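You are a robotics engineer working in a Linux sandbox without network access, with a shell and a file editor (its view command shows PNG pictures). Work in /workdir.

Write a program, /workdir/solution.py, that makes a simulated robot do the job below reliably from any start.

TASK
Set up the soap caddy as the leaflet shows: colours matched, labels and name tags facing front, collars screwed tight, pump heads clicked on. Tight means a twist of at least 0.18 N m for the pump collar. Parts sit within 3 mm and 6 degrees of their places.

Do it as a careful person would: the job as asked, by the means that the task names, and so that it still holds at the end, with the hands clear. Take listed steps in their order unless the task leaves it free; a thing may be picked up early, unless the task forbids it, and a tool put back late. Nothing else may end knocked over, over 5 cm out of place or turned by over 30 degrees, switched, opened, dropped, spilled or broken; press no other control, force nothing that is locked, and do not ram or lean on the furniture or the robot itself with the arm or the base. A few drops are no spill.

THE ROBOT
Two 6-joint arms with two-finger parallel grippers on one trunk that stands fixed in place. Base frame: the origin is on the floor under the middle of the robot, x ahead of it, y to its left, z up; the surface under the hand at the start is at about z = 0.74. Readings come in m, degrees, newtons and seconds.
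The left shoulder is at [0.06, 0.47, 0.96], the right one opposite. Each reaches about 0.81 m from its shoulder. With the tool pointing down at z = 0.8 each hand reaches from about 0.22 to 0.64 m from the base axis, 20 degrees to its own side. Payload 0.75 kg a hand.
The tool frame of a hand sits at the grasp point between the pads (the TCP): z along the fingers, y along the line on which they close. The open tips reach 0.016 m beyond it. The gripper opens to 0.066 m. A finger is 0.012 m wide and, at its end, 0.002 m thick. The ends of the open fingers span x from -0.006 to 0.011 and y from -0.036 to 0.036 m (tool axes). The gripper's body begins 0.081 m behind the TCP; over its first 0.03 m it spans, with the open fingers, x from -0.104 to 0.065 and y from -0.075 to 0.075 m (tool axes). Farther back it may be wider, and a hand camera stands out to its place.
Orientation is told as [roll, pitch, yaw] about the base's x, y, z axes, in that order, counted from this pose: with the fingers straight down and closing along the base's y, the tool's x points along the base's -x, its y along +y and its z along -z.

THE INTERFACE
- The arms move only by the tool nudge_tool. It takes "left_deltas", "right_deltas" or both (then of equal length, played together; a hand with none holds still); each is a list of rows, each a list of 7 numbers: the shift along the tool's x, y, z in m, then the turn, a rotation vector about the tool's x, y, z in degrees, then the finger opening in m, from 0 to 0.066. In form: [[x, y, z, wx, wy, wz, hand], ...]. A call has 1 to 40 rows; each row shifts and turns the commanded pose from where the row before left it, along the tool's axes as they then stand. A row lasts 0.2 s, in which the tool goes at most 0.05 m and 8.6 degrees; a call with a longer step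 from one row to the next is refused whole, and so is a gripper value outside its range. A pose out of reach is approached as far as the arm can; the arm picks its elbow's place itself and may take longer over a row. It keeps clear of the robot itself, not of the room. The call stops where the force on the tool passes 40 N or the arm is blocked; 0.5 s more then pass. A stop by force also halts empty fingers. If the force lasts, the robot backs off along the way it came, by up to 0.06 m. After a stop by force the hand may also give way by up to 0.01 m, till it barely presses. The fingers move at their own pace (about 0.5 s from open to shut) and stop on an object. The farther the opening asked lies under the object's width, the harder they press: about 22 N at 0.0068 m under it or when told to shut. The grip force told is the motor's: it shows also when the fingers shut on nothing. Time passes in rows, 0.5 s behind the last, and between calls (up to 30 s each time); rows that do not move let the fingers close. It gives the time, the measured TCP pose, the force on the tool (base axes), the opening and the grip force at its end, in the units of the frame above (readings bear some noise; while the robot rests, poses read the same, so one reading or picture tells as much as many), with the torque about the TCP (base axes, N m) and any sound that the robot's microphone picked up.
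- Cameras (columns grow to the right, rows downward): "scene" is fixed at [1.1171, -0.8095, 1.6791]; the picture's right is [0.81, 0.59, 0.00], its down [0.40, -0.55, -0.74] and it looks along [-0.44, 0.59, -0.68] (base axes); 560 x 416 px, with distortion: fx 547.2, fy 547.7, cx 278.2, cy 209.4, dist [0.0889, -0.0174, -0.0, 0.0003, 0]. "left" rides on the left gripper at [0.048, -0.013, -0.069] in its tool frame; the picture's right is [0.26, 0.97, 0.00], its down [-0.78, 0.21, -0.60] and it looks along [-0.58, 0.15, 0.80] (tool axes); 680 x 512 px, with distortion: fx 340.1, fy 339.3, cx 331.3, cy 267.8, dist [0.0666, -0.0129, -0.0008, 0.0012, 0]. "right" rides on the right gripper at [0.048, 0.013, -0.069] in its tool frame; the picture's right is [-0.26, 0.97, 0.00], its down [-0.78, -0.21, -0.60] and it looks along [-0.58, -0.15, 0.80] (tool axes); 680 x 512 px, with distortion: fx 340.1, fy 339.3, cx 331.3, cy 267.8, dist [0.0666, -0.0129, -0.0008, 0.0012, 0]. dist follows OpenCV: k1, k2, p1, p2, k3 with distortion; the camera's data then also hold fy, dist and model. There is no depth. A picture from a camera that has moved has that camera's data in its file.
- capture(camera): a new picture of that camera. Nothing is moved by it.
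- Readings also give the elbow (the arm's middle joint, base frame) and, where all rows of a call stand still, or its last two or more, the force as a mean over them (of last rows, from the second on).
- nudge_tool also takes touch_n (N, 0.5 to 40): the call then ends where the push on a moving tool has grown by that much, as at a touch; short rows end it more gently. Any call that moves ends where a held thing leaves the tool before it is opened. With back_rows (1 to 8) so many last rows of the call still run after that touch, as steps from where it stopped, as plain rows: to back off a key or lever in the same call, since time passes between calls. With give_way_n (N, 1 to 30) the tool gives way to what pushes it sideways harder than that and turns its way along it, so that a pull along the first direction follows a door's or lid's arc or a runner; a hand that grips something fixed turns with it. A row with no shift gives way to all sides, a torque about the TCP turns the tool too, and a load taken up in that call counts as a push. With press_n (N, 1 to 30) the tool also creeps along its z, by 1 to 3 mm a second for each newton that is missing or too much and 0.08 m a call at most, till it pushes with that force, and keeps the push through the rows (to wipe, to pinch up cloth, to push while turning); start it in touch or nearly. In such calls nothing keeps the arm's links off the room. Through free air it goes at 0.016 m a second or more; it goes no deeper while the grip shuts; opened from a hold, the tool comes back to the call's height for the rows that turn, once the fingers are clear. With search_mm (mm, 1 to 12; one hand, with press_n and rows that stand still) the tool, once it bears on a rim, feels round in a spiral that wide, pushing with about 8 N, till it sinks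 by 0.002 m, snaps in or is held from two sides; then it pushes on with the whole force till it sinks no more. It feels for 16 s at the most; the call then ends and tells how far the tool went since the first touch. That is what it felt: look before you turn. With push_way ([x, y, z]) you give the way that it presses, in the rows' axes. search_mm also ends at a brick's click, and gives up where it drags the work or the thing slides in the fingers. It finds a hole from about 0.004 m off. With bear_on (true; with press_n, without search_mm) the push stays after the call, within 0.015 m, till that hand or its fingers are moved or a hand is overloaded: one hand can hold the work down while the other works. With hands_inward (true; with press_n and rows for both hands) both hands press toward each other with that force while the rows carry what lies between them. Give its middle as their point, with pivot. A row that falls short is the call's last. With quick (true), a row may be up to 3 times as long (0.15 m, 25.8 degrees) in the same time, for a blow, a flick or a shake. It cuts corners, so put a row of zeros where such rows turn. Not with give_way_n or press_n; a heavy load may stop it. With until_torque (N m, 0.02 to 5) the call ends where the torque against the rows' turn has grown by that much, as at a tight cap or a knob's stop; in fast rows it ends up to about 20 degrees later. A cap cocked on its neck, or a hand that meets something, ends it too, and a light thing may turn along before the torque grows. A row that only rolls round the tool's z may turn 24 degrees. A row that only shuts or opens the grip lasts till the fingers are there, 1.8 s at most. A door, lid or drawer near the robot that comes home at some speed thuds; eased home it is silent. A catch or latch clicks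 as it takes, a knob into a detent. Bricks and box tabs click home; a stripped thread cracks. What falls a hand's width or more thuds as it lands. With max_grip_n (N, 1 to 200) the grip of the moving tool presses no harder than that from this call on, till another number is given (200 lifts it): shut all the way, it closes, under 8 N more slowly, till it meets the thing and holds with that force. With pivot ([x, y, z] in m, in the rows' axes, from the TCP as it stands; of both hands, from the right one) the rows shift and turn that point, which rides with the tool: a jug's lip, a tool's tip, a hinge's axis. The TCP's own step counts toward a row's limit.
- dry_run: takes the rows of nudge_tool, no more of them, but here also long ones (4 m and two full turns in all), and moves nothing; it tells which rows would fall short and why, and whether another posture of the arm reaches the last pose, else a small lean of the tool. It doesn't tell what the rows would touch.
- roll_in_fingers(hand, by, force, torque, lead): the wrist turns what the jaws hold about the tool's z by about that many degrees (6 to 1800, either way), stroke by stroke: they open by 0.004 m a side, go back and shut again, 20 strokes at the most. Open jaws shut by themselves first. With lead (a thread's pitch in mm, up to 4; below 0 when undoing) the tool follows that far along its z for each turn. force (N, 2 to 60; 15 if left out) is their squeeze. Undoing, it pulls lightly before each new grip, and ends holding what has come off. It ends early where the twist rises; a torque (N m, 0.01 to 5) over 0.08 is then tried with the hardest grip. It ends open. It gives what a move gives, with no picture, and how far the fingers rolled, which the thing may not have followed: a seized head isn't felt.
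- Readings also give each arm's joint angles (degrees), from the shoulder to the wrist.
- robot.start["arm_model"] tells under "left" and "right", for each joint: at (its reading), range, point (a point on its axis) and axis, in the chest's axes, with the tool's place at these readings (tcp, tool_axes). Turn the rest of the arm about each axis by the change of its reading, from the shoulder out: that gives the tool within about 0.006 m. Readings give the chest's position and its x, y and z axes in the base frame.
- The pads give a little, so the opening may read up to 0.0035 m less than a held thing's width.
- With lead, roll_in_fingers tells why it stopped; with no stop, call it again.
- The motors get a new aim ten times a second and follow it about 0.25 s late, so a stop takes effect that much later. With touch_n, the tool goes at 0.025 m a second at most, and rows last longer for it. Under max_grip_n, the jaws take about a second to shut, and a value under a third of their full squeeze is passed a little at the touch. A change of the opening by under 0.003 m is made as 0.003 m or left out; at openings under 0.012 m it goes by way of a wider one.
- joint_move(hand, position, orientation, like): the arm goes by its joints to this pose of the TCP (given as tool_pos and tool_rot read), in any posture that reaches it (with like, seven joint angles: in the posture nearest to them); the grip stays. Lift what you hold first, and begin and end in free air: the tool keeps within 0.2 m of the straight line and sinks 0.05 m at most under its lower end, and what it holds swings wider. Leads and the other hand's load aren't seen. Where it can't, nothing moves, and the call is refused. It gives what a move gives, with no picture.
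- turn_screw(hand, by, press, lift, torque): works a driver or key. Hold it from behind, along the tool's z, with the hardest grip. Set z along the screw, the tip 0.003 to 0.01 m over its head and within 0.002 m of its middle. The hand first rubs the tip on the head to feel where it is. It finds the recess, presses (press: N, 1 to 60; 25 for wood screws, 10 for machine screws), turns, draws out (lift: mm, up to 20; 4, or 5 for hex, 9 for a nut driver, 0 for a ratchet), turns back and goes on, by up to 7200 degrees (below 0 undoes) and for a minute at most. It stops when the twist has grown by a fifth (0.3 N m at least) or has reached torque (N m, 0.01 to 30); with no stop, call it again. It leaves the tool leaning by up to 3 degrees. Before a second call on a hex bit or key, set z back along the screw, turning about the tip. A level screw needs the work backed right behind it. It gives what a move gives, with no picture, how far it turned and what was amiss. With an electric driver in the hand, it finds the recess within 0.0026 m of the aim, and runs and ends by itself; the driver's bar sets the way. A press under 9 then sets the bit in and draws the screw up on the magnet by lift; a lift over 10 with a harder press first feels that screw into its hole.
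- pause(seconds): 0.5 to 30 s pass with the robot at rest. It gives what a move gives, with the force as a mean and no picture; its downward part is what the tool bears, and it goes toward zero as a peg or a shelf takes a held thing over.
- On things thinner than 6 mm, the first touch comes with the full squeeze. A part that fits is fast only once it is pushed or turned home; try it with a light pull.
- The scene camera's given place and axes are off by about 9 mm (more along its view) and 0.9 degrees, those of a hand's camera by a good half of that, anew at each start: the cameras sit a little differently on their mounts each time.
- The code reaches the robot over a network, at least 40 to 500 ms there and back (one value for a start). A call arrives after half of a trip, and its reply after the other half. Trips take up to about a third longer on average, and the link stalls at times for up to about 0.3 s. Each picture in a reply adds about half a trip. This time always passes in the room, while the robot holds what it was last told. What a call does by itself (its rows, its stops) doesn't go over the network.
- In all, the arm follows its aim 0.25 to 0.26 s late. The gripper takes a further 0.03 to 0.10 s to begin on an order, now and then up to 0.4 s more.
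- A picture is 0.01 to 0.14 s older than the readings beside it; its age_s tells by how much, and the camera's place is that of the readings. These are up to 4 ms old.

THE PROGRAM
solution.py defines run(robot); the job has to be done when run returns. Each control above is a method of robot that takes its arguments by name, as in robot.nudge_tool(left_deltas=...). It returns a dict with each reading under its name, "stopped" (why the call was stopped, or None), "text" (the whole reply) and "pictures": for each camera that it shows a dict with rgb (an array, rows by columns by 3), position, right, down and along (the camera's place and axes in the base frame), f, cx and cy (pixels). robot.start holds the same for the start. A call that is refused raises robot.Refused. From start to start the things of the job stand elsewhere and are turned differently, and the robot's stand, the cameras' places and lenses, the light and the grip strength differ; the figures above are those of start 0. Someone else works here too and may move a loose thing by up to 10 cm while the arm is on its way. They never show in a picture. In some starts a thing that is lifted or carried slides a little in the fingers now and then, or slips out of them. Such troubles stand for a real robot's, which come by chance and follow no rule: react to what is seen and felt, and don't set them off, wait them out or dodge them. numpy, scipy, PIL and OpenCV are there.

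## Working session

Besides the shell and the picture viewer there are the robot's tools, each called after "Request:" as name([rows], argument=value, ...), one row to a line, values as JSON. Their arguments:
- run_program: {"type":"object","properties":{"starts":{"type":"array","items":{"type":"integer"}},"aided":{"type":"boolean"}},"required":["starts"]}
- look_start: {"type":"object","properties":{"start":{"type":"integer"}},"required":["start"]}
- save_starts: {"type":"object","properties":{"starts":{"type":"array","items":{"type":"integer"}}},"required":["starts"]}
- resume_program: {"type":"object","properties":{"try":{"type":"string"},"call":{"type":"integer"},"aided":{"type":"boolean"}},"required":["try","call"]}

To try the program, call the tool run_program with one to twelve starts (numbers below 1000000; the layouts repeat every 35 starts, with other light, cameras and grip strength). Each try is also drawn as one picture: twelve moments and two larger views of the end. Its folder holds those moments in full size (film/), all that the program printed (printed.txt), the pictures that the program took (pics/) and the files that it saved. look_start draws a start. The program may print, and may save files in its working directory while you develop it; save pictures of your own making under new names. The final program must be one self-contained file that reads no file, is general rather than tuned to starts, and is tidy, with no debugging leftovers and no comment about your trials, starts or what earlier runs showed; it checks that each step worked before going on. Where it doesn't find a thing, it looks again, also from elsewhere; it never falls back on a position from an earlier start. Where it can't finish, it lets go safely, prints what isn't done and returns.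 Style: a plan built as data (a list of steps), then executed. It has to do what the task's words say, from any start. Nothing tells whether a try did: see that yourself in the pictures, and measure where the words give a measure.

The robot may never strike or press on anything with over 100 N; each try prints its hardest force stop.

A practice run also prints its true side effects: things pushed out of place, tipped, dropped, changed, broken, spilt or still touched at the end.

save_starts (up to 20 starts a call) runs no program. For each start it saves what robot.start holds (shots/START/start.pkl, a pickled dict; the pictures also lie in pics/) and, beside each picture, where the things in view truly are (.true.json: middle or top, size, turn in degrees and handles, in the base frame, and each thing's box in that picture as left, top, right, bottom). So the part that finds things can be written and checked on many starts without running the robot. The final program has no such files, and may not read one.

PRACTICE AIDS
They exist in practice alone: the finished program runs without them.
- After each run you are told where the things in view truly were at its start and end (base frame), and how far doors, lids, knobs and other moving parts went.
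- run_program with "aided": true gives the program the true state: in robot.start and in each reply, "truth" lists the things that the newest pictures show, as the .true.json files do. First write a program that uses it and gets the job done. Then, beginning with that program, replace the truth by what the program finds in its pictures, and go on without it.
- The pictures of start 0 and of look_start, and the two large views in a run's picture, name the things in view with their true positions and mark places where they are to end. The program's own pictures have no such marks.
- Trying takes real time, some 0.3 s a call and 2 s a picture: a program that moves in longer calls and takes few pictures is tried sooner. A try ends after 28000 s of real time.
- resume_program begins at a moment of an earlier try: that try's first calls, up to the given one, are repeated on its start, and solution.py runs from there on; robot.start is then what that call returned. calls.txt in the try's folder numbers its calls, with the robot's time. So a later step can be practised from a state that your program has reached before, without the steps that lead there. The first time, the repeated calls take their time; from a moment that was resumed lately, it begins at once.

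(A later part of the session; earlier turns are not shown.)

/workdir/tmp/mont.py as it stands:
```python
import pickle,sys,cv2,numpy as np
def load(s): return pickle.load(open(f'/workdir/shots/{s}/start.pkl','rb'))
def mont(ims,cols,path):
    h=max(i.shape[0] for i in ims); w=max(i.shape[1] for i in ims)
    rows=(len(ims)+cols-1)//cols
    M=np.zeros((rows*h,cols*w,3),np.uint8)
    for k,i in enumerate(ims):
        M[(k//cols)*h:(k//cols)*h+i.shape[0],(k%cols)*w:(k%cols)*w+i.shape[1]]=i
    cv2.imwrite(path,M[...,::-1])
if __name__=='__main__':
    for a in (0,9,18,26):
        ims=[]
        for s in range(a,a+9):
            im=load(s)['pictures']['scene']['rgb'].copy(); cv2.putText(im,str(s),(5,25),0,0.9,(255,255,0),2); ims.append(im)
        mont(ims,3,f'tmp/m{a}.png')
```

View /workdir/tmp/m0.png

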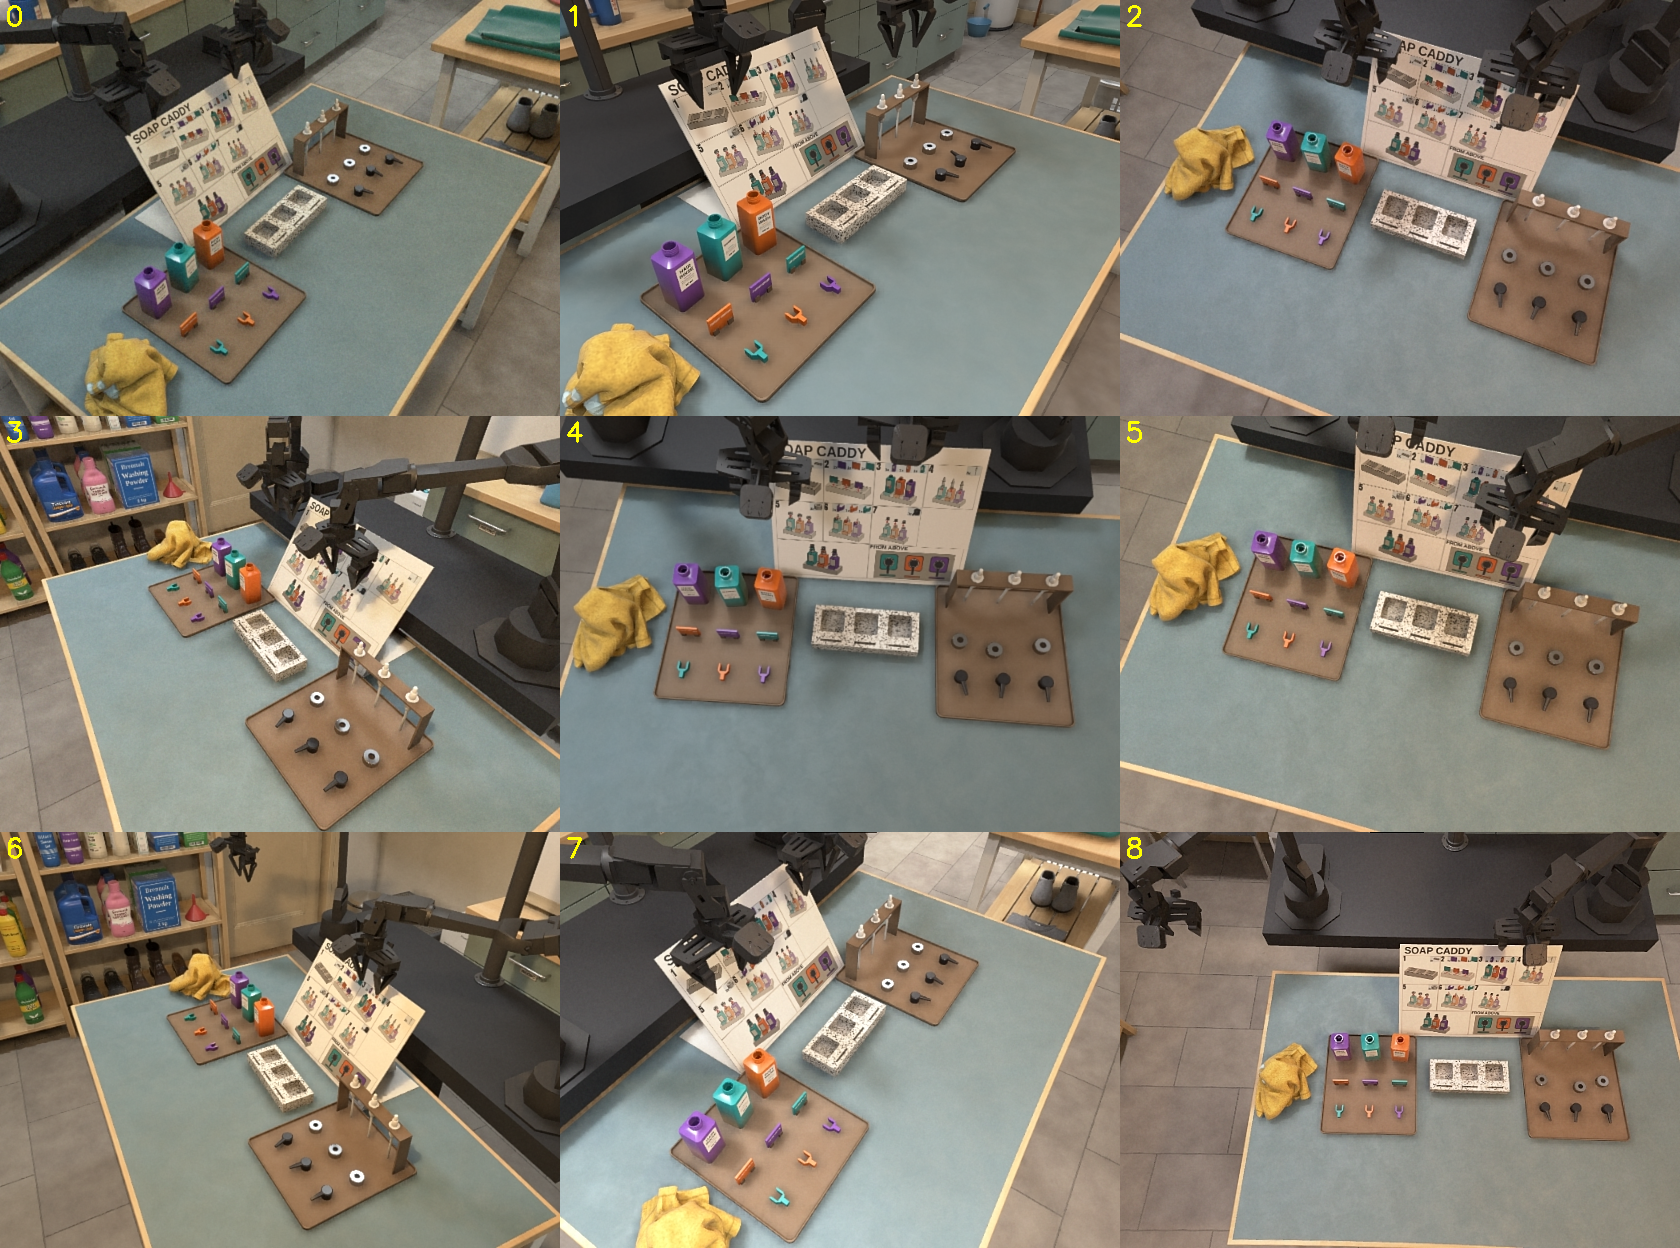

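View /workdir/tmp/m9.png

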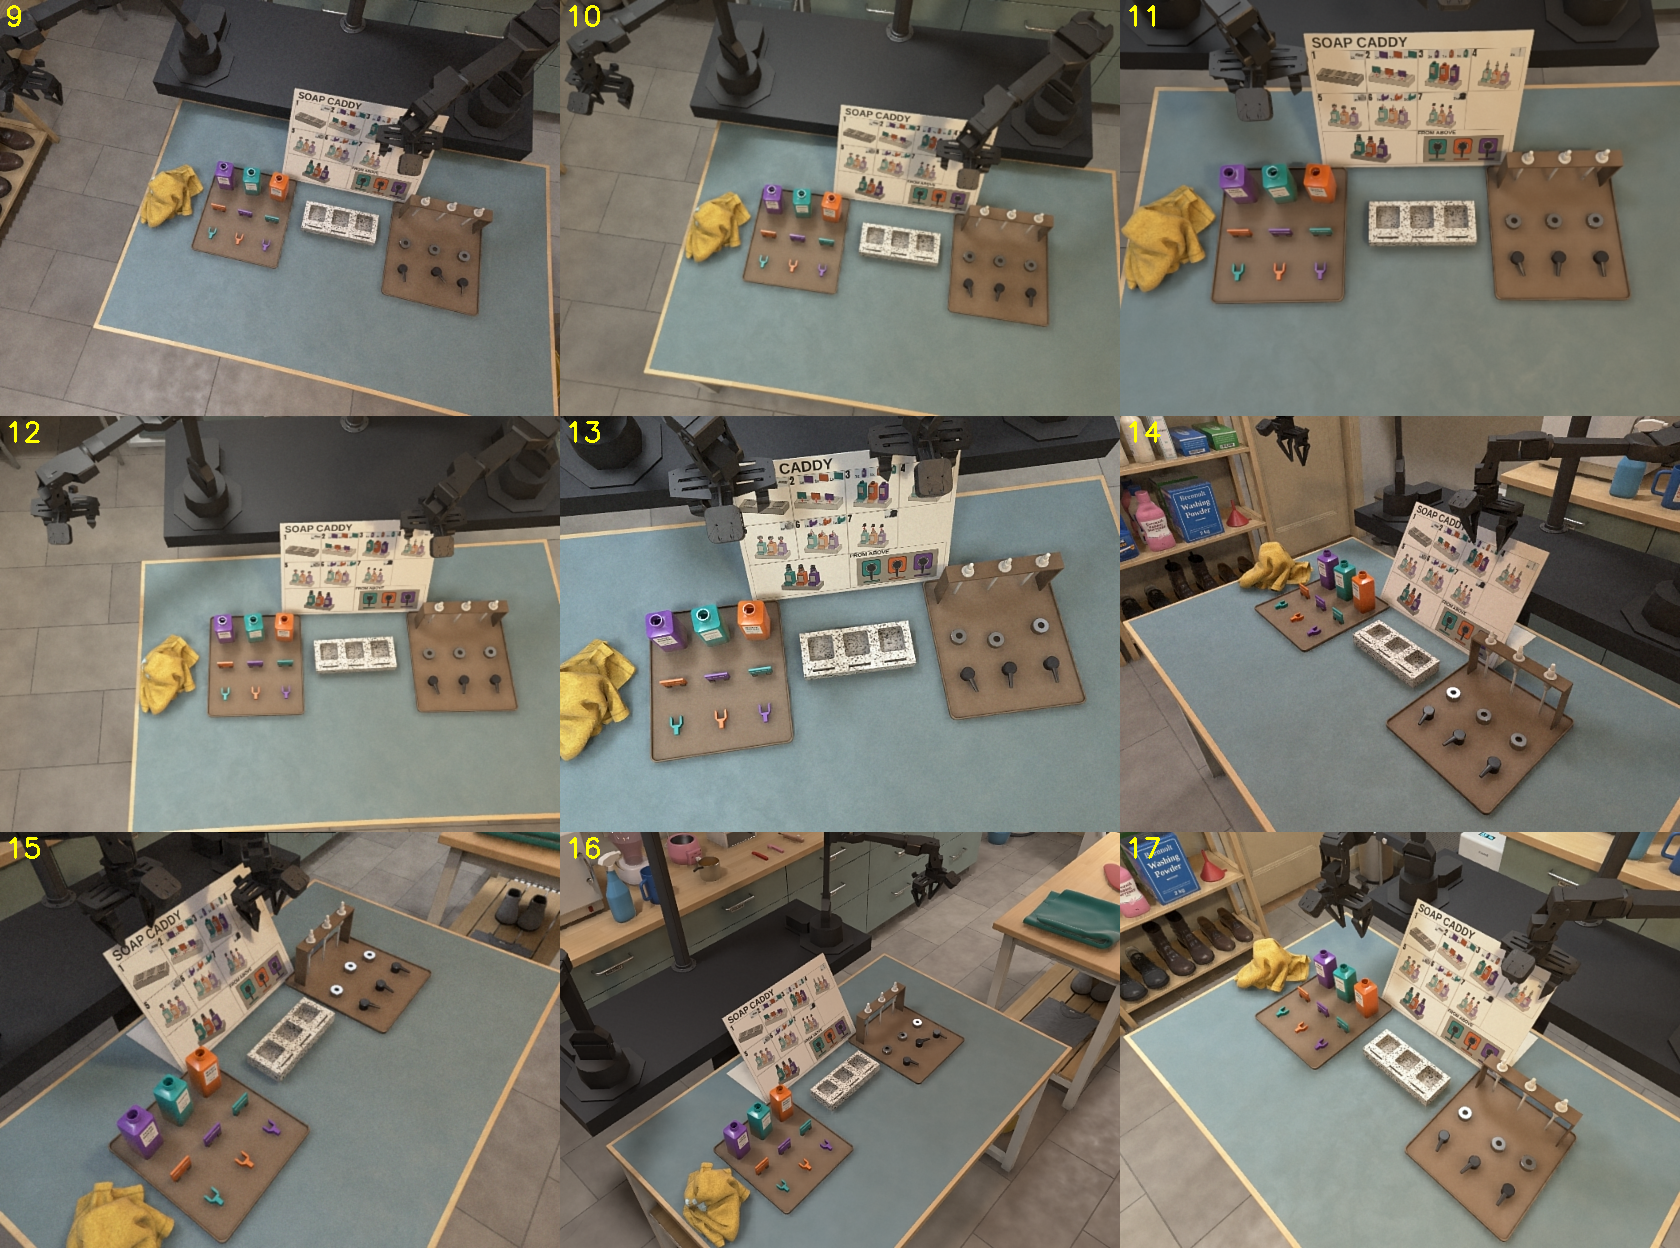

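```bash
cd /workdir; cat > tmp/tr.py <<'E'
import json,pickle,numpy as np
np.set_printoptions(precision=3,suppress=True,linewidth=200)
for s in range(35):
    d=pickle.load(open(f'shots/{s}/start.pkl','rb'))
    T=json.load(open(f'shots/{s}/pics/000_scene.true.json'))['things']
    by={}
    for t in T: by.setdefault(t['name'],[]).append(t)
    out=f'{s:2d} '
    for n in by: by[n].sort(key=lambda t:t['centre'][1])
    b=by['square pump bottle']
    o=np.array(b[1]['centre'])
    out+=f'{o} byaw {[t["yaw"] for t in b]} '
    out+=f'tag yaw {by["name tag"][0]["yaw"]} n={len(T)} L {d["left_tool_pos"]} R {d["right_tool_pos"]} cam {d["pictures"]["scene"]["position"]} f {d["pictures"]["scene"]["f"]}'
    print(out)
    if s<6:
        for n in by: print('    ',n,[(np.round(np.array(t['centre'])-o,3).tolist(),t['yaw']) for t in by[n]])
E
python3 tmp/tr.py
```

```text
 0 [ 0.48  -0.305  0.803] byaw [94.0, 98.0, 84.0] tag yaw 90.0 n=16 L [0.3279, 0.131, 1.0339] R [0.3466, -0.2334, 1.0745] cam [ 1.117 -0.809  1.679] f 547.2
     square pump bottle [([0.0, -0.085, 0.0], 94.0), ([0.0, 0.0, 0.0], 98.0), ([0.0, 0.085, 0.0], 84.0)]
     name tag [([0.095, -0.085, -0.041], 90.0), ([0.095, 0.0, -0.041], 90.0), ([0.095, 0.085, -0.041], 90.0)]
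     dip tube pump [([-0.022, 0.508, 0.016], 90.0), ([-0.022, 0.58, 0.016], 90.0), ([-0.022, 0.652, 0.016], 90.0)]
     lock clip [([0.177, -0.085, -0.053], 90.0), ([0.177, 0.0, -0.053], 90.0), ([0.177, 0.085, -0.053], 90.0)]
     pump collar [([0.075, 0.495, -0.051], 90.0), ([0.075, 0.58, -0.051], 90.0)]
     press-on pump head [([0.168, 0.498, -0.049], 105.0), ([0.151, 0.586, -0.049], 82.0)]
 1 [ 0.428 -0.161  0.803] byaw [94.0, 98.0, 84.0] tag yaw 90.0 n=16 L [0.4542, 0.3447, 1.0145] R [0.3477, -0.0574, 1.0203] cam [ 0.972 -0.505  1.365] f 471.3
     square pump bottle [([0.001, -0.085, 0.0], 94.0), ([0.0, 0.0, 0.0], 98.0), ([0.0, 0.085, 0.0], 84.0)]
     name tag [([0.096, -0.085, -0.041], 90.0), ([0.095, 0.0, -0.041], 90.0), ([0.095, 0.085, -0.041], 90.0)]
     dip tube pump [([-0.026, 0.507, 0.016], 90.0), ([-0.026, 0.579, 0.016], 90.0), ([-0.027, 0.651, 0.016], 90.0)]
     lock clip [([0.178, -0.084, -0.053], 90.0), ([0.177, 0.001, -0.053], 90.0), ([0.177, 0.086, -0.053], 90.0)]
     pump collar [([0.071, 0.495, -0.051], 90.0), ([0.071, 0.58, -0.051], 90.0)]
     press-on pump head [([0.164, 0.5, -0.049], 105.0), ([0.146, 0.581, -0.049], -119.0)]
 2 [ 0.43  -0.155  0.803] byaw [94.0, 98.0, 84.0] tag yaw 90.0 n=16 L [0.3464, 0.2329, 1.065] R [0.3464, -0.0625, 1.0189] cam [0.857 0.211 1.736] f 462.7
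     square pump bottle [([0.0, -0.085, 0.0], 94.0), ([0.0, 0.0, 0.0], 98.0), ([0.0, 0.085, 0.0], 84.0)]
     name tag [([0.095, -0.085, -0.041], 90.0), ([0.095, 0.0, -0.041], 90.0), ([0.095, 0.085, -0.041], 90.0)]
     dip tube pump [([-0.022, 0.508, 0.016], 90.0), ([-0.022, 0.58, 0.016], 90.0), ([-0.022, 0.652, 0.016], 90.0)]
     lock clip [([0.177, -0.085, -0.053], 90.0), ([0.177, 0.0, -0.053], 90.0), ([0.177, 0.085, -0.053], 90.0)]
     pump collar [([0.075, 0.495, -0.051], 90.0), ([0.075, 0.58, -0.051], 90.0)]
     press-on pump head [([0.168, 0.498, -0.049], 105.0), ([0.169, 0.578, -0.049], 80.0)]
 3 [ 0.443 -0.204  0.803] byaw [97.0, 101.0, 87.0] tag yaw 93.0 n=16 L [0.3733, 0.1847, 0.9848] R [0.336, -0.1069, 0.9995] cam [0.856 0.706 1.459] f 383.5
     square pump bottle [([0.004, -0.085, 0.0], 97.0), ([0.0, 0.0, 0.0], 101.0), ([-0.004, 0.085, 0.0], 87.0)]
     name tag [([0.099, -0.08, -0.041], 93.0), ([0.095, 0.005, -0.041], 93.0), ([0.091, 0.089, -0.041], 93.0)]
     dip tube pump [([-0.046, 0.507, 0.016], 93.0), ([-0.049, 0.578, 0.016], 93.0), ([-0.053, 0.65, 0.016], 93.0)]
     lock clip [([0.181, -0.077, -0.053], 93.0), ([0.177, 0.008, -0.053], 93.0), ([0.173, 0.093, -0.053], 93.0)]
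     pump collar [([0.052, 0.498, -0.051], 93.0), ([0.048, 0.583, -0.051], 93.0)]
     press-on pump head [([0.145, 0.506, -0.049], 108.0), ([0.141, 0.585, -0.049], 83.0)]
 4 [ 0.439 -0.16   0.803] byaw [95.0, 99.0, 85.0] tag yaw 91.0 n=16 L [0.3103, 0.1706, 1.0755] R [0.3482, -0.0513, 0.9964] cam [0.877 0.117 1.728] f 476.0
     square pump bottle [([0.001, -0.085, 0.0], 95.0), ([0.0, 0.0, 0.0], 99.0), ([-0.002, 0.085, 0.0], 85.0)]
     name tag [([0.097, -0.083, -0.041], 91.0), ([0.095, 0.002, -0.041], 91.0), ([0.093, 0.087, -0.041], 91.0)]
     dip tube pump [([-0.032, 0.508, 0.016], 91.0), ([-0.033, 0.58, 0.016], 91.0), ([-0.034, 0.652, 0.016], 91.0)]
     lock clip [([0.178, -0.082, -0.053], 91.0), ([0.177, 0.003, -0.053], 91.0), ([0.175, 0.088, -0.053], 91.0)]
     pump collar [([0.066, 0.497, -0.051], 91.0), ([0.08, 0.569, -0.051], -110.0)]
     press-on pump head [([0.159, 0.502, -0.049], 106.0), ([0.157, 0.581, -0.049], 81.0)]
 5 [ 0.434 -0.351  0.803] byaw [95.0, 99.0, 85.0] tag yaw 91.0 n=16 L [0.3466, 0.0593, 0.9597] R [0.2961, -0.1927, 1.0905] cam [ 0.767 -0.039  1.764] f 459.4
     square pump bottle [([0.001, -0.085, 0.0], 95.0), ([0.0, 0.0, 0.0], 99.0), ([-0.001, 0.085, 0.0], 85.0)]
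     name tag [([0.096, -0.084, -0.041], 91.0), ([0.095, 0.001, -0.041], 91.0), ([0.094, 0.086, -0.041], 91.0)]
     dip tube pump [([-0.029, 0.507, 0.016], 91.0), ([-0.03, 0.579, 0.016], 91.0), ([-0.03, 0.651, 0.016], 91.0)]
     lock clip [([0.178, -0.083, -0.053], 91.0), ([0.177, 0.002, -0.053], 91.0), ([0.176, 0.087, -0.053], 91.0)]
     pump collar [([0.069, 0.495, -0.051], 91.0), ([0.067, 0.58, -0.051], 91.0)]
     press-on pump head [([0.162, 0.5, -0.049], 106.0), ([0.161, 0.579, -0.049], 81.0)]
 6 [ 0.496 -0.266  0.803] byaw [97.0, 101.0, 87.0] tag yaw 93.0 n=16 L [0.3376, 0.1021, 1.0317] R [0.3143, -0.7277, 1.0127] cam [1.016 0.945 1.699] f 505.9
 7 [ 0.429 -0.317  0.803] byaw [94.0, 98.0, 84.0] tag yaw 90.0 n=16 L [0.3349, 0.1102, 1.0265] R [0.3639, -0.2048, 1.0142] cam [ 0.82  -0.561  1.565] f 427.0
 8 [ 0.531 -0.251  0.803] byaw [94.0, 98.0, 84.0] tag yaw 90.0 n=16 L [0.3324, 0.1215, 1.0178] R [0.321, -0.7216, 1.027] cam [ 0.972 -0.149  1.937] f 423.3
 9 [ 0.439 -0.205  0.803] byaw [93.0, 97.0, 83.0] tag yaw 89.0 n=16 L [0.376, 0.1812, 1.0038] R [0.4224, -0.7601, 1.0098] cam [ 0.95  -0.018  1.933] f 398.9
10 [ 0.432 -0.209  0.803] byaw [94.0, 98.0, 84.0] tag yaw 90.0 n=16 L [0.3644, 0.2033, 0.9978] R [0.3427, -0.6978, 1.0496] cam [ 1.077 -0.016  2.244] f 547.2
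11 [ 0.473 -0.214  0.803] byaw [94.0, 98.0, 84.0] tag yaw 90.0 n=16 L [0.2606, 0.1254, 1.0831] R [0.3764, -0.1793, 0.9987] cam [0.859 0.03  1.743] f 484.9
12 [ 0.466 -0.345  0.803] byaw [92.0, 96.0, 82.0] tag yaw 88.0 n=16 L [0.3407, 0.0919, 1.0409] R [0.2695, -0.7658, 1.0427] cam [ 1.028 -0.283  2.252] f 547.2
13 [ 0.474 -0.297  0.803] byaw [94.0, 98.0, 84.0] tag yaw 90.0 n=16 L [0.3395, 0.0937, 1.0331] R [0.3671, -0.1985, 1.0256] cam [ 0.834 -0.1    1.753] f 498.6
14 [ 0.472 -0.266  0.803] byaw [94.0, 98.0, 84.0] tag yaw 90.0 n=16 L [0.335, 0.1112, 1.0159] R [0.3139, -0.728, 1.0117] cam [1.071 0.62  1.448] f 414.7
15 [ 0.474 -0.263  0.803] byaw [94.0, 98.0, 84.0] tag yaw 90.0 n=16 L [0.3908, 0.1434, 0.9607] R [0.3238, -0.1409, 1.0554] cam [ 0.9   -0.509  1.531] f 436.0
16 [ 0.495 -0.268  0.803] byaw [95.0, 99.0, 85.0] tag yaw 91.0 n=16 L [0.3354, 0.7048, 1.0103] R [0.3147, -0.7297, 1.0689] cam [ 1.296 -0.81   2.054] f 547.2
17 [ 0.48  -0.368  0.803] byaw [95.0, 99.0, 85.0] tag yaw 91.0 n=16 L [0.3406, 0.0913, 1.0002] R [0.4538, -0.3472, 0.9844] cam [0.955 0.307 1.606] f 386.6
18 [ 0.472 -0.318  0.803] byaw [95.0, 99.0, 85.0] tag yaw 91.0 n=16 L [0.3425, 0.0836, 1.0139] R [0.3679, -0.2722, 0.9975] cam [ 0.894 -0.441  1.63 ] f 443.8
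19 [ 0.526 -0.247  0.803] byaw [94.0, 98.0, 84.0] tag yaw 90.0 n=16 L [0.3806, 0.171, 0.9988] R [0.3218, -0.7201, 1.0178] cam [ 0.941 -0.028  1.941] f 436.0
20 [ 0.477 -0.249  0.803] byaw [93.0, 98.0, 84.0] tag yaw 89.0 n=16 L [0.276, 0.0856, 1.0731] R [0.3163, -0.1568, 1.0853] cam [ 1.019 -0.428  1.5  ] f 417.9
21 [ 0.491 -0.312  0.803] byaw [95.0, 99.0, 85.0] tag yaw 91.0 n=16 L [0.344, 0.0734, 0.9827] R [0.3107, -0.1679, 1.0508] cam [0.936 0.412 1.586] f 372.0
22 [ 0.481 -0.15   0.803] byaw [94.0, 98.0, 84.0] tag yaw 90.0 n=16 L [0.3089, 0.1718, 1.0844] R [0.3624, -0.6674, 0.9725] cam [ 1.186 -1.075  1.706] f 547.2
23 [ 0.48  -0.362  0.803] byaw [94.0, 98.0, 84.0] tag yaw 90.0 n=16 L [0.3442, 0.0757, 1.0285] R [0.2625, -0.7692, 0.9948] cam [ 0.937 -0.702  1.77 ] f 528.4
24 [ 0.476 -0.253  0.803] byaw [95.0, 99.0, 85.0] tag yaw 91.0 n=16 L [0.379, 0.1738, 0.9998] R [0.3206, -0.7229, 1.0545] cam [1.165 0.795 1.81 ] f 492.3
25 [ 0.485 -0.259  0.803] byaw [94.0, 98.0, 84.0] tag yaw 90.0 n=16 L [0.3259, 0.1352, 1.003] R [0.3159, -0.7243, 0.9523] cam [ 0.954 -0.751  1.712] f 547.2
26 [ 0.49  -0.256  0.803] byaw [96.0, 100.0, 86.0] tag yaw 92.0 n=16 L [0.3301, 0.1248, 1.0363] R [0.3187, -0.725, 1.0525] cam [ 0.94  -0.127  1.935] f 422.3
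27 [ 0.467 -0.245  0.803] byaw [93.0, 97.0, 83.0] tag yaw 89.0 n=16 L [0.3291, 0.7148, 1.0791] R [0.3711, -0.1903, 1.0082] cam [ 1.172 -0.406  1.544] f 435.6
28 [ 0.497 -0.167  0.803] byaw [96.0, 99.0, 85.0] tag yaw 91.0 n=16 L [0.4563, 0.3289, 1.003] R [0.3411, -0.0883, 1.0273] cam [0.834 0.016 1.756] f 493.9
29 [ 0.441 -0.164  0.803] byaw [95.0, 99.0, 85.0] tag yaw 91.0 n=16 L [0.3714, 0.2659, 1.0479] R [0.3474, -0.0566, 0.9949] cam [ 0.855 -0.554  1.391] f 435.8
30 [ 0.471 -0.143  0.803] byaw [93.0, 97.0, 83.0] tag yaw 89.0 n=16 L [0.4352, 0.2647, 1.0078] R [0.365, -0.6637, 0.9883] cam [ 0.945 -0.259  1.93 ] f 397.7
31 [ 0.541 -0.264  0.803] byaw [96.0, 100.0, 86.0] tag yaw 92.0 n=16 L [0.2715, 0.0979, 1.069] R [0.3157, -0.7264, 1.0072] cam [ 0.975 -0.237  1.906] f 414.6
32 [ 0.481 -0.162  0.803] byaw [95.0, 99.0, 85.0] tag yaw 91.0 n=16 L [0.3032, 0.1828, 1.073] R [0.3614, -0.6736, 1.0662] cam [ 0.979 -0.102  1.919] f 397.1
33 [ 0.53  -0.255  0.803] byaw [94.0, 98.0, 84.0] tag yaw 90.0 n=16 L [0.3996, 0.1184, 1.0005] R [0.3186, -0.7224, 0.9958] cam [1.086 0.493 1.633] f 376.6
34 [ 0.53  -0.255  0.803] byaw [94.0, 98.0, 84.0] tag yaw 90.0 n=16 L [0.3316, 0.7115, 1.0665] R [0.318, -0.723, 0.9885] cam [1.015 0.658 1.849] f 486.8
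```

```bash
cd /workdir; python3 -c "
import sys; sys.path.insert(0,'tmp')
from mont import *
im=load(11)['pictures']['scene']['rgb'][20:180,170:430]
cv2.imwrite('tmp/a.png',cv2.resize(im,None,fx=5,fy=5,interpolation=cv2.INTER_CUBIC)[...,::-1])
ims=[]
for s in (1,2,5,15,17,28):
    d=load(s)['pictures']; ims+=[d['right']['rgb'],d['left']['rgb']]
mont(ims[:6],3,'tmp/b.png')
"
```

```text
(no output)
```

View /workdir/tmp/a.png

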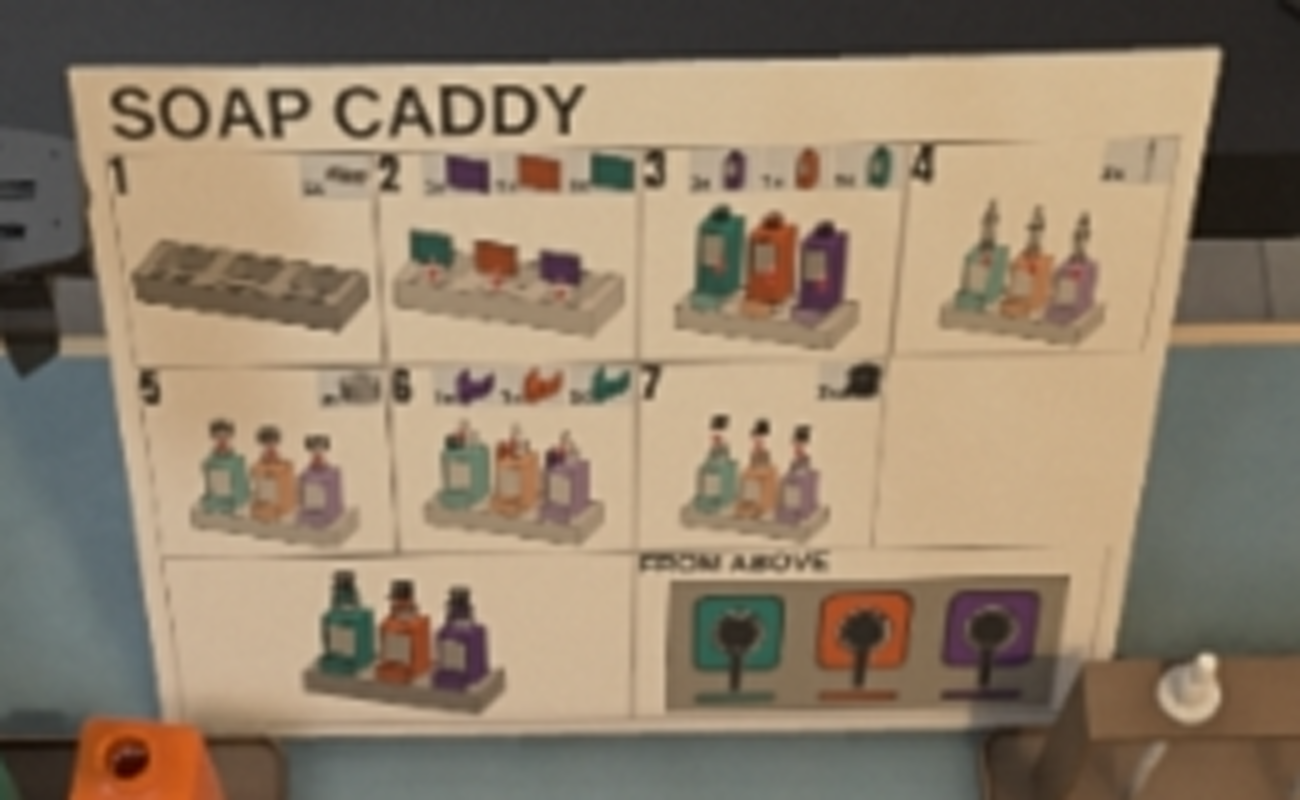

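View /workdir/tmp/b.png

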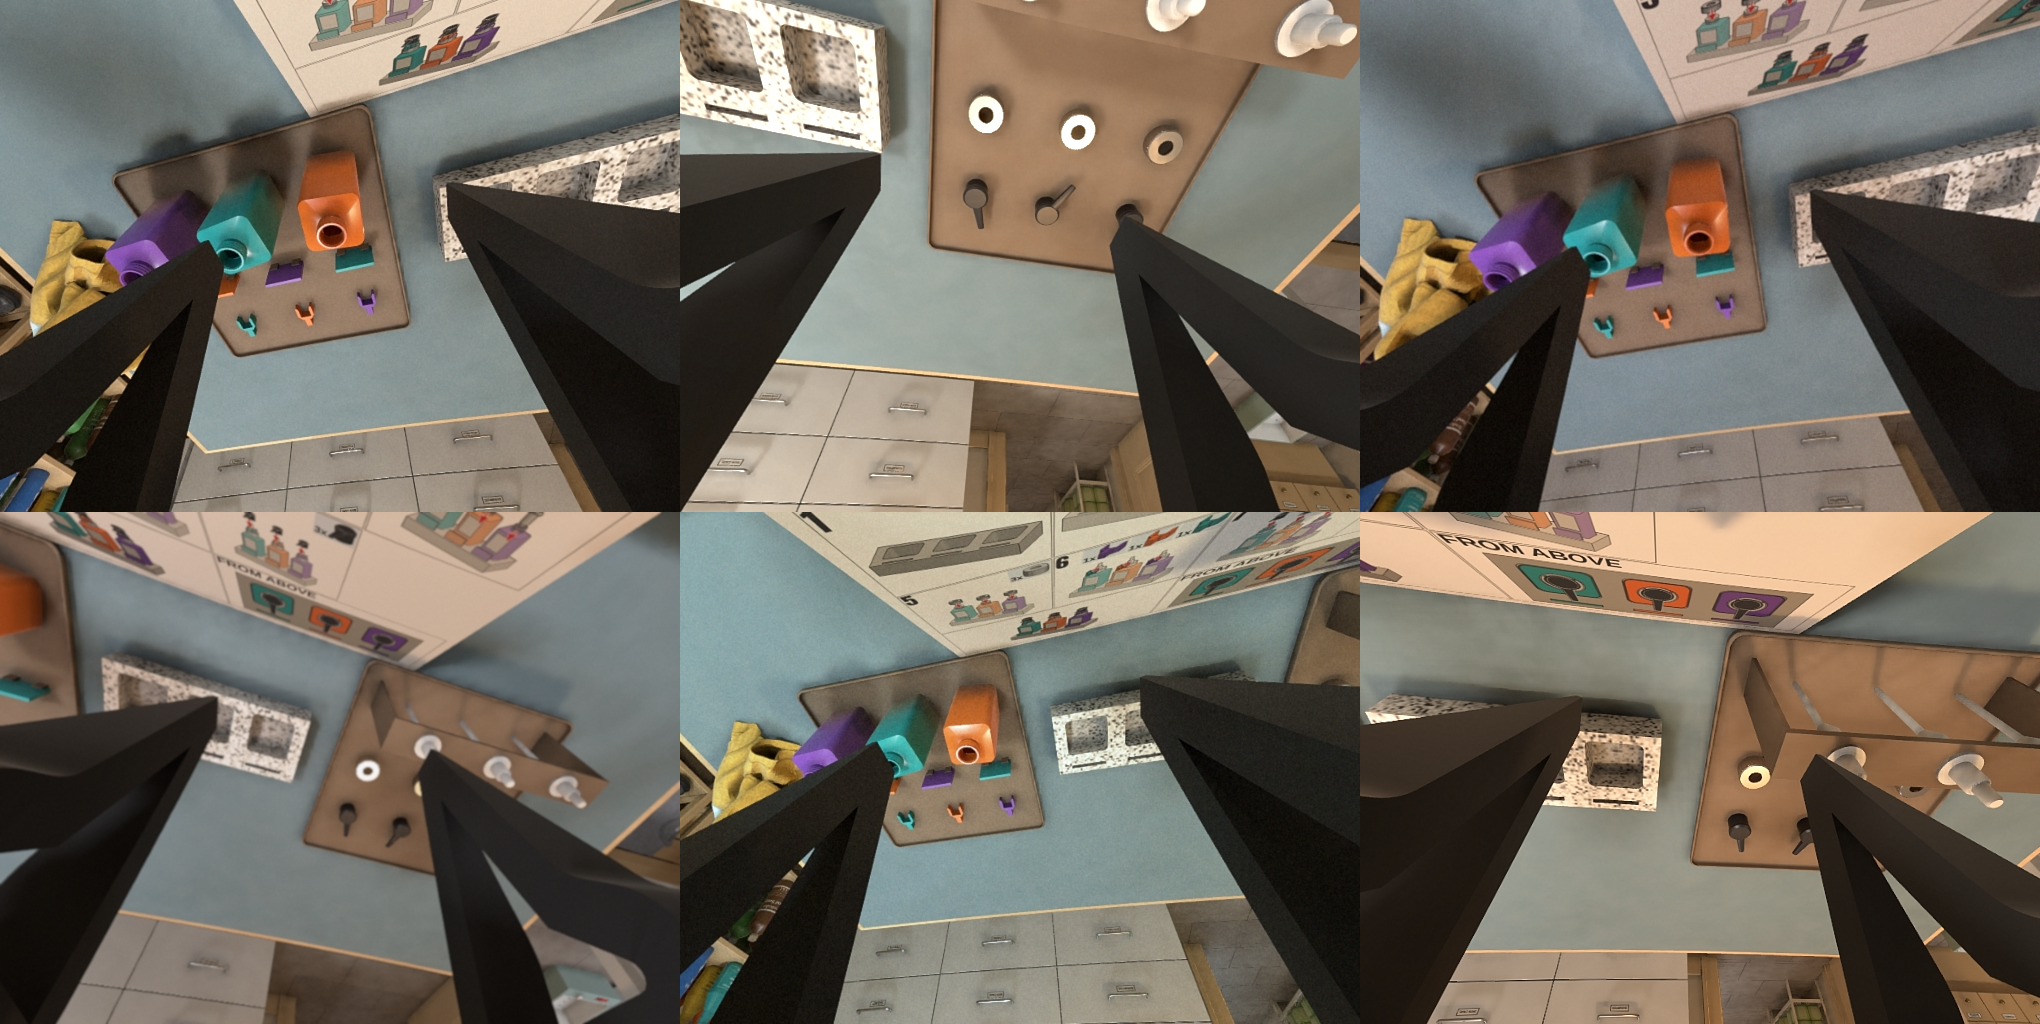

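```bash
cd /workdir; cat > solution.py <<'E'
import numpy as np, pickle, time
from scipy.spatial.transform import Rotation as Rot
R0=np.diag([-1.,1,-1])
def rpy(r,p,y): return Rot.from_euler('xyz',[r,p,y],degrees=True).as_matrix()@R0
LOG=[]
class Arm:
    def __init__(s,robot,side):
        s.r=robot; s.side=side; s.upd(robot.start); s.cp=s.p.copy(); s.cR=s.R.copy(); s.w=0.066
    def upd(s,rep):
        s.rep=rep
        s.p=np.array(rep[s.side+'_tool_pos']); s.R=rpy(*rep[s.side+'_tool_rot'])
    def go(s,p,R,w=None,step=0.04,**kw):
        p=np.array(p,float)
        if w is not None: s.w=w
        rv=Rot.from_matrix(s.cR.T@R).as_rotvec()
        n=int(max(1,np.ceil(np.linalg.norm(p-s.cp)/step),np.ceil(np.degrees(np.linalg.norm(rv))/8)))
        rows=[];Rk=s.cR
        for k in range(n):
            rows.append([*(Rk.T@(p-s.cp)/n),*np.degrees(rv/n),s.w]); Rk=Rk@Rot.from_rotvec(rv/n).as_matrix()
        t=time.time()
        rep=s.r.nudge_tool(**{s.side+'_deltas':[[float(v) for v in r] for r in rows]},**kw)
        s.cp=p; s.cR=R; s.upd(rep)
        print(s.side,'go',p.round(4),'err mm',((s.p-p)*1000).round(1),'deg',np.degrees(Rot.from_matrix(s.R@R.T).as_rotvec()).round(1),'F',rep[s.side+'_ft_force'],rep['stopped'],'q',rep[s.side+'_joint angles'],'pics',list(rep.get('pictures',{})),'t',rep['time'],round(time.time()-t,2))
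        return rep
    def snap(s,name):
        t=time.time()
        rep=s.r.capture(camera=s.side)
        print('snap',name,round(time.time()-t,2))
        LOG.append((name,s.side,rep,{k:v for k,v in s.rep.items() if k!='pictures'}))
        return rep
def run(robot):
    T=robot.start['truth']
    print(T[:2] if isinstance(T,list) else T)
    R=Arm(robot,'right'); L=Arm(robot,'left')
    rep=R.go(R.cp,R.cR); print(rep['text']); print(rep.keys())
    R.go(R.cp,R.cR); R.go(R.cp,R.cR)
    rep=R.snap('a'); print(rep['text']); print(rep.keys())
    R.go([0.45,-0.25,1.08],rpy(0,0,0))
    R.go(R.cp,R.cR); R.go(R.cp,R.cR)
    R.go([0.50,-0.305,0.97],rpy(0,0,0)); R.snap('bottles')
    R.go([0.575,-0.305,0.93],rpy(0,0,0)); R.snap('tags')
    R.go([0.657,-0.305,0.90],rpy(0,0,0)); R.snap('clips_hi')
    R.go([0.657,-0.305,0.80],rpy(0,0,0)); R.snap('clips')
    R.go([0.657,-0.305,0.78],rpy(0,0,0)); R.snap('clips_lo')
    R.go([0.657,-0.305,0.95],rpy(0,0,0))
    R.go([0.52,-0.02,0.95],rpy(0,0,0)); R.snap('caddy_hi')
    R.go([0.52,-0.02,0.88],rpy(0,0,0)); R.snap('caddy')
    R.go([0.55,-0.02,0.83],rpy(0,0,0)); R.snap('caddy_lo')
    R.go([0.52,-0.02,0.92],rpy(0,0,0))
    R.go([0.52,-0.02,0.92],rpy(0,0,90)); R.snap('caddy_90')
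    R.go([0.52,-0.02,0.92],rpy(0,0,170)); R.snap('leaf1')
    R.go([0.47,-0.08,0.92],rpy(0,15,170)); R.snap('leaf2')
    R.go([0.47,0.0,0.90],rpy(0,15,170)); R.snap('leaf3')
    R.go([0.47,0.04,0.86],rpy(0,10,170)); R.snap('leaf4')
    R.go([0.52,-0.02,0.97],rpy(0,0,90))
    R.go([0.52,-0.25,0.99],rpy(0,0,0))
    L.go([0.45,0.275,1.05],rpy(0,0,0)); L.snap('l0')
    L.go([0.458,0.275,0.94],rpy(0,0,0)); L.snap('pumps')
    L.go([0.56,0.275,0.96],rpy(0,0,0)); L.snap('l1')
    L.go([0.64,0.275,0.96],rpy(0,0,0))
    L.go([0.64,0.275,0.80],rpy(0,0,0)); L.snap('heads')
    L.go([0.58,0.275,0.80],rpy(0,0,0)); L.snap('collars')
    L.go([0.64,0.275,0.96],rpy(0,0,0))
    L.go([0.52,0.0,0.93],rpy(0,0,0)); L.snap('lcaddy')
    pickle.dump(LOG,open('log.pkl','wb'))
E
```

```text
(no output)
```

Request:
run_program(starts=[0], aided=true)

```text
start 0: the program ran to its end; ended at 55 s after 51 calls; force stops 0; side effects: none; picture: runs/004_start0/film.png
truly, at the start (base frame, m): square pump bottle middle [0.48, -0.305, 0.803], turned 98.0 degrees; name tag middle [0.575, -0.22, 0.762], turned 90.0 degrees; dip tube pump middle [0.458, 0.203, 0.819], turned 90.0 degrees; lock clip middle [0.657, -0.39, 0.75], turned 90.0 degrees; square pump bottle middle [0.48, -0.22, 0.803], turned 84.0 degrees; name tag middle [0.575, -0.39, 0.762], turned 90.0 degrees; dip tube pump middle [0.458, 0.275, 0.819], turned 90.0 degrees; lock clip middle [0.657, -0.305, 0.75], turned 90.0 degrees; square pump bottle middle [0.48, -0.39, 0.803], turned 94.0 degrees; name tag middle [0.575, -0.305, 0.762], turned 90.0 degrees; dip tube pump middle [0.458, 0.347, 0.819], turned 90.0 degrees; lock clip middle [0.657, -0.22, 0.75], turned 90.0 degrees; pump collar middle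 [0.555, 0.19, 0.752], turned 90.0 degrees; press-on pump head middle [0.648, 0.193, 0.754], turned 105.0 degrees; pump collar middle [0.555, 0.275, 0.752], turned 90.0 degrees; press-on pump head middle [0.631, 0.281, 0.754], turned 82.0 degrees
truly, at the end (base frame, m): square pump bottle middle [0.48, -0.305, 0.803], turned 98.0 degrees; name tag middle [0.575, -0.22, 0.762], turned 90.0 degrees; dip tube pump middle [0.458, 0.203, 0.819], turned 90.0 degrees; lock clip middle [0.657, -0.39, 0.75], turned 90.0 degrees; square pump bottle middle [0.48, -0.22, 0.803], turned 84.0 degrees; name tag middle [0.575, -0.39, 0.762], turned 90.0 degrees; dip tube pump middle [0.458, 0.275, 0.819], turned 90.0 degrees; lock clip middle [0.657, -0.305, 0.75], turned 90.0 degrees; square pump bottle middle [0.48, -0.39, 0.803], turned 94.0 degrees; name tag middle [0.575, -0.305, 0.762], turned 90.0 degrees; dip tube pump middle [0.458, 0.347, 0.819], turned 90.0 degrees; lock clip middle [0.657, -0.22, 0.75], turned 90.0 degrees; pump collar middle [0.555, 0.19, 0.752], turned 90.0 degrees; press-on pump head middle [0.648, 0.193, 0.754], turned 105.0 degrees; pump collar middle [0.555, 0.275, 0.752], turned 90.0 degrees; press-on pump head middle [0.631, 0.281, 0.754], turned 82.0 degrees
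04
snap caddy_90 0.68
right go [ 0.52 -0.02  0.92] err mm [  -1.1 -101.2  -34.5] deg [-0.5  0.9 -0.2] F [8.0, 5.5, -0.9] None q [37.2, 55.0, 0.0, 34.7, 0.1, 91.3, -132.7] pics [] t 29.9 0.86
snap leaf1 0.74
right go [ 0.47 -0.08  0.92] err mm [ -1.  -99.7 -29.4] deg [-0.2  1.1 -0.2] F [4.4, 3.6, -1.2] None q [39.7, 27.7, 0.0, 84.5, -12.8, 59.5, -124.5] pics [] t 31.4 0.42
snap leaf2 0.58
right go [0.47 0.   0.9 ] err mm [  -2.2 -100.3  -21. ] deg [ 0.5 -0.2  0.2] F [-4.9, -4.1, -0.1] None q [46.6, 38.1, 0.0, 68.9, -13.6, 64.9, -118.6] pics [] t 33.1 0.42
snap leaf3 0.58
right go [0.47 0.04 0.86] err mm [ 1.000e-01 -1.019e+02 -1.980e+01] deg [ 0.1 -0.5  0.1] F [-4.9, -5.0, -1.0] None q [47.9, 49.5, 0.0, 54.7, -9.4, 70.2, -119.6] pics [] t 34.6 0.36
snap leaf4 0.53
right go [ 0.52 -0.02  0.97] err mm [   0.5 -100.4  -17.8] deg [ 0.6 -1.2  0.2] F [-0.6, 0.1, 1.6] None q [37.3, 57.0, 0.0, 17.8, -0.3, 103.8, -53.0] pics [] t 37.9 0.9
right go [ 0.52 -0.25  0.99] err mm [   0.6 -100.3  -31.1] deg [0.3 1.1 0.4] F [5.7, 2.2, -0.1] None q [14.3, 25.5, 0.0, 73.4, 0.6, 82.0, 13.8] pics [] t 41.1 1.08
left go [0.45  0.275 1.05 ] err mm [-1.5  2.7  0. ] deg [-0.3  0.1  0.3] F [-4.6, 2.0, -2.8] None q [26.2, 14.8, 0.0, 72.4, 0.3, 92.9, 26.5] pics [] t 42.9 0.56
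snap l0 0.82
left go [0.458 0.275 0.94 ] err mm [ 0.5 -1.4  4.9] deg [-0.4 -0.1 -0.1] F [1.0, -0.5, 1.7] None q [26.1, 19.0, 0.0, 86.4, 0.4, 74.4, 25.8] pics [] t 44.5 0.45
snap pumps 0.59
left go [0.56  0.275 0.96 ] err mm [-1.1 -0.4 -0.2] deg [-0.3  0.3  0.2] F [-6.0, 2.6, -1.9] None q [21.2, 39.5, 0.0, 49.4, 0.4, 91.3, 21.4] pics [] t 46.1 0.39
snap l1 0.53
left go [0.64  0.275 0.96 ] err mm [-44.4   0.1  -2.8] deg [-0.2  0.8  0.2] F [-2.7, 0.4, -0.3] None q [19.8, 57.8, 0.0, 15.3, 0.5, 107.7, 20.2] pics [] t 47.5 0.34
left go [0.64  0.275 0.8  ] err mm [-44.5  -0.8   3. ] deg [-0.4 -0.   0.3] F [-5.3, 2.3, 0.3] None q [19.9, 55.3, 0.0, 50.0, 0.5, 74.6, 20.0] pics [] t 49.2 0.46
snap heads 0.65
left go [0.58  0.275 0.8  ] err mm [-46.9  -1.7 -12.5] deg [ 0.2  1.5 -0.2] F [6.1, -3.2, -3.3] None q [22.4, 44.9, 0.0, 73.6, 0.5, 63.0, 21.9] pics [] t 50.7 0.35
snap collars 0.57
left go [0.64  0.275 0.96 ] err mm [-45.5  -1.1  -6.2] deg [-0.1  1.4  0.1] F [-2.0, 1.1, 0.0] None q [19.9, 58.5, 0.0, 14.5, 0.6, 108.3, 20.1] pics [] t 52.9 0.61
left go [0.52 0.   0.93] err mm [ 27.1 158.6  24.1] deg [-1.1 -0.8 -0.2] F [-0.6, -0.3, 1.0] None q [32.4, 59.0, 0.0, 13.5, 0.5, 106.3, 32.3] pics [] t 54.5 0.52
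snap lcaddy 0.69
```

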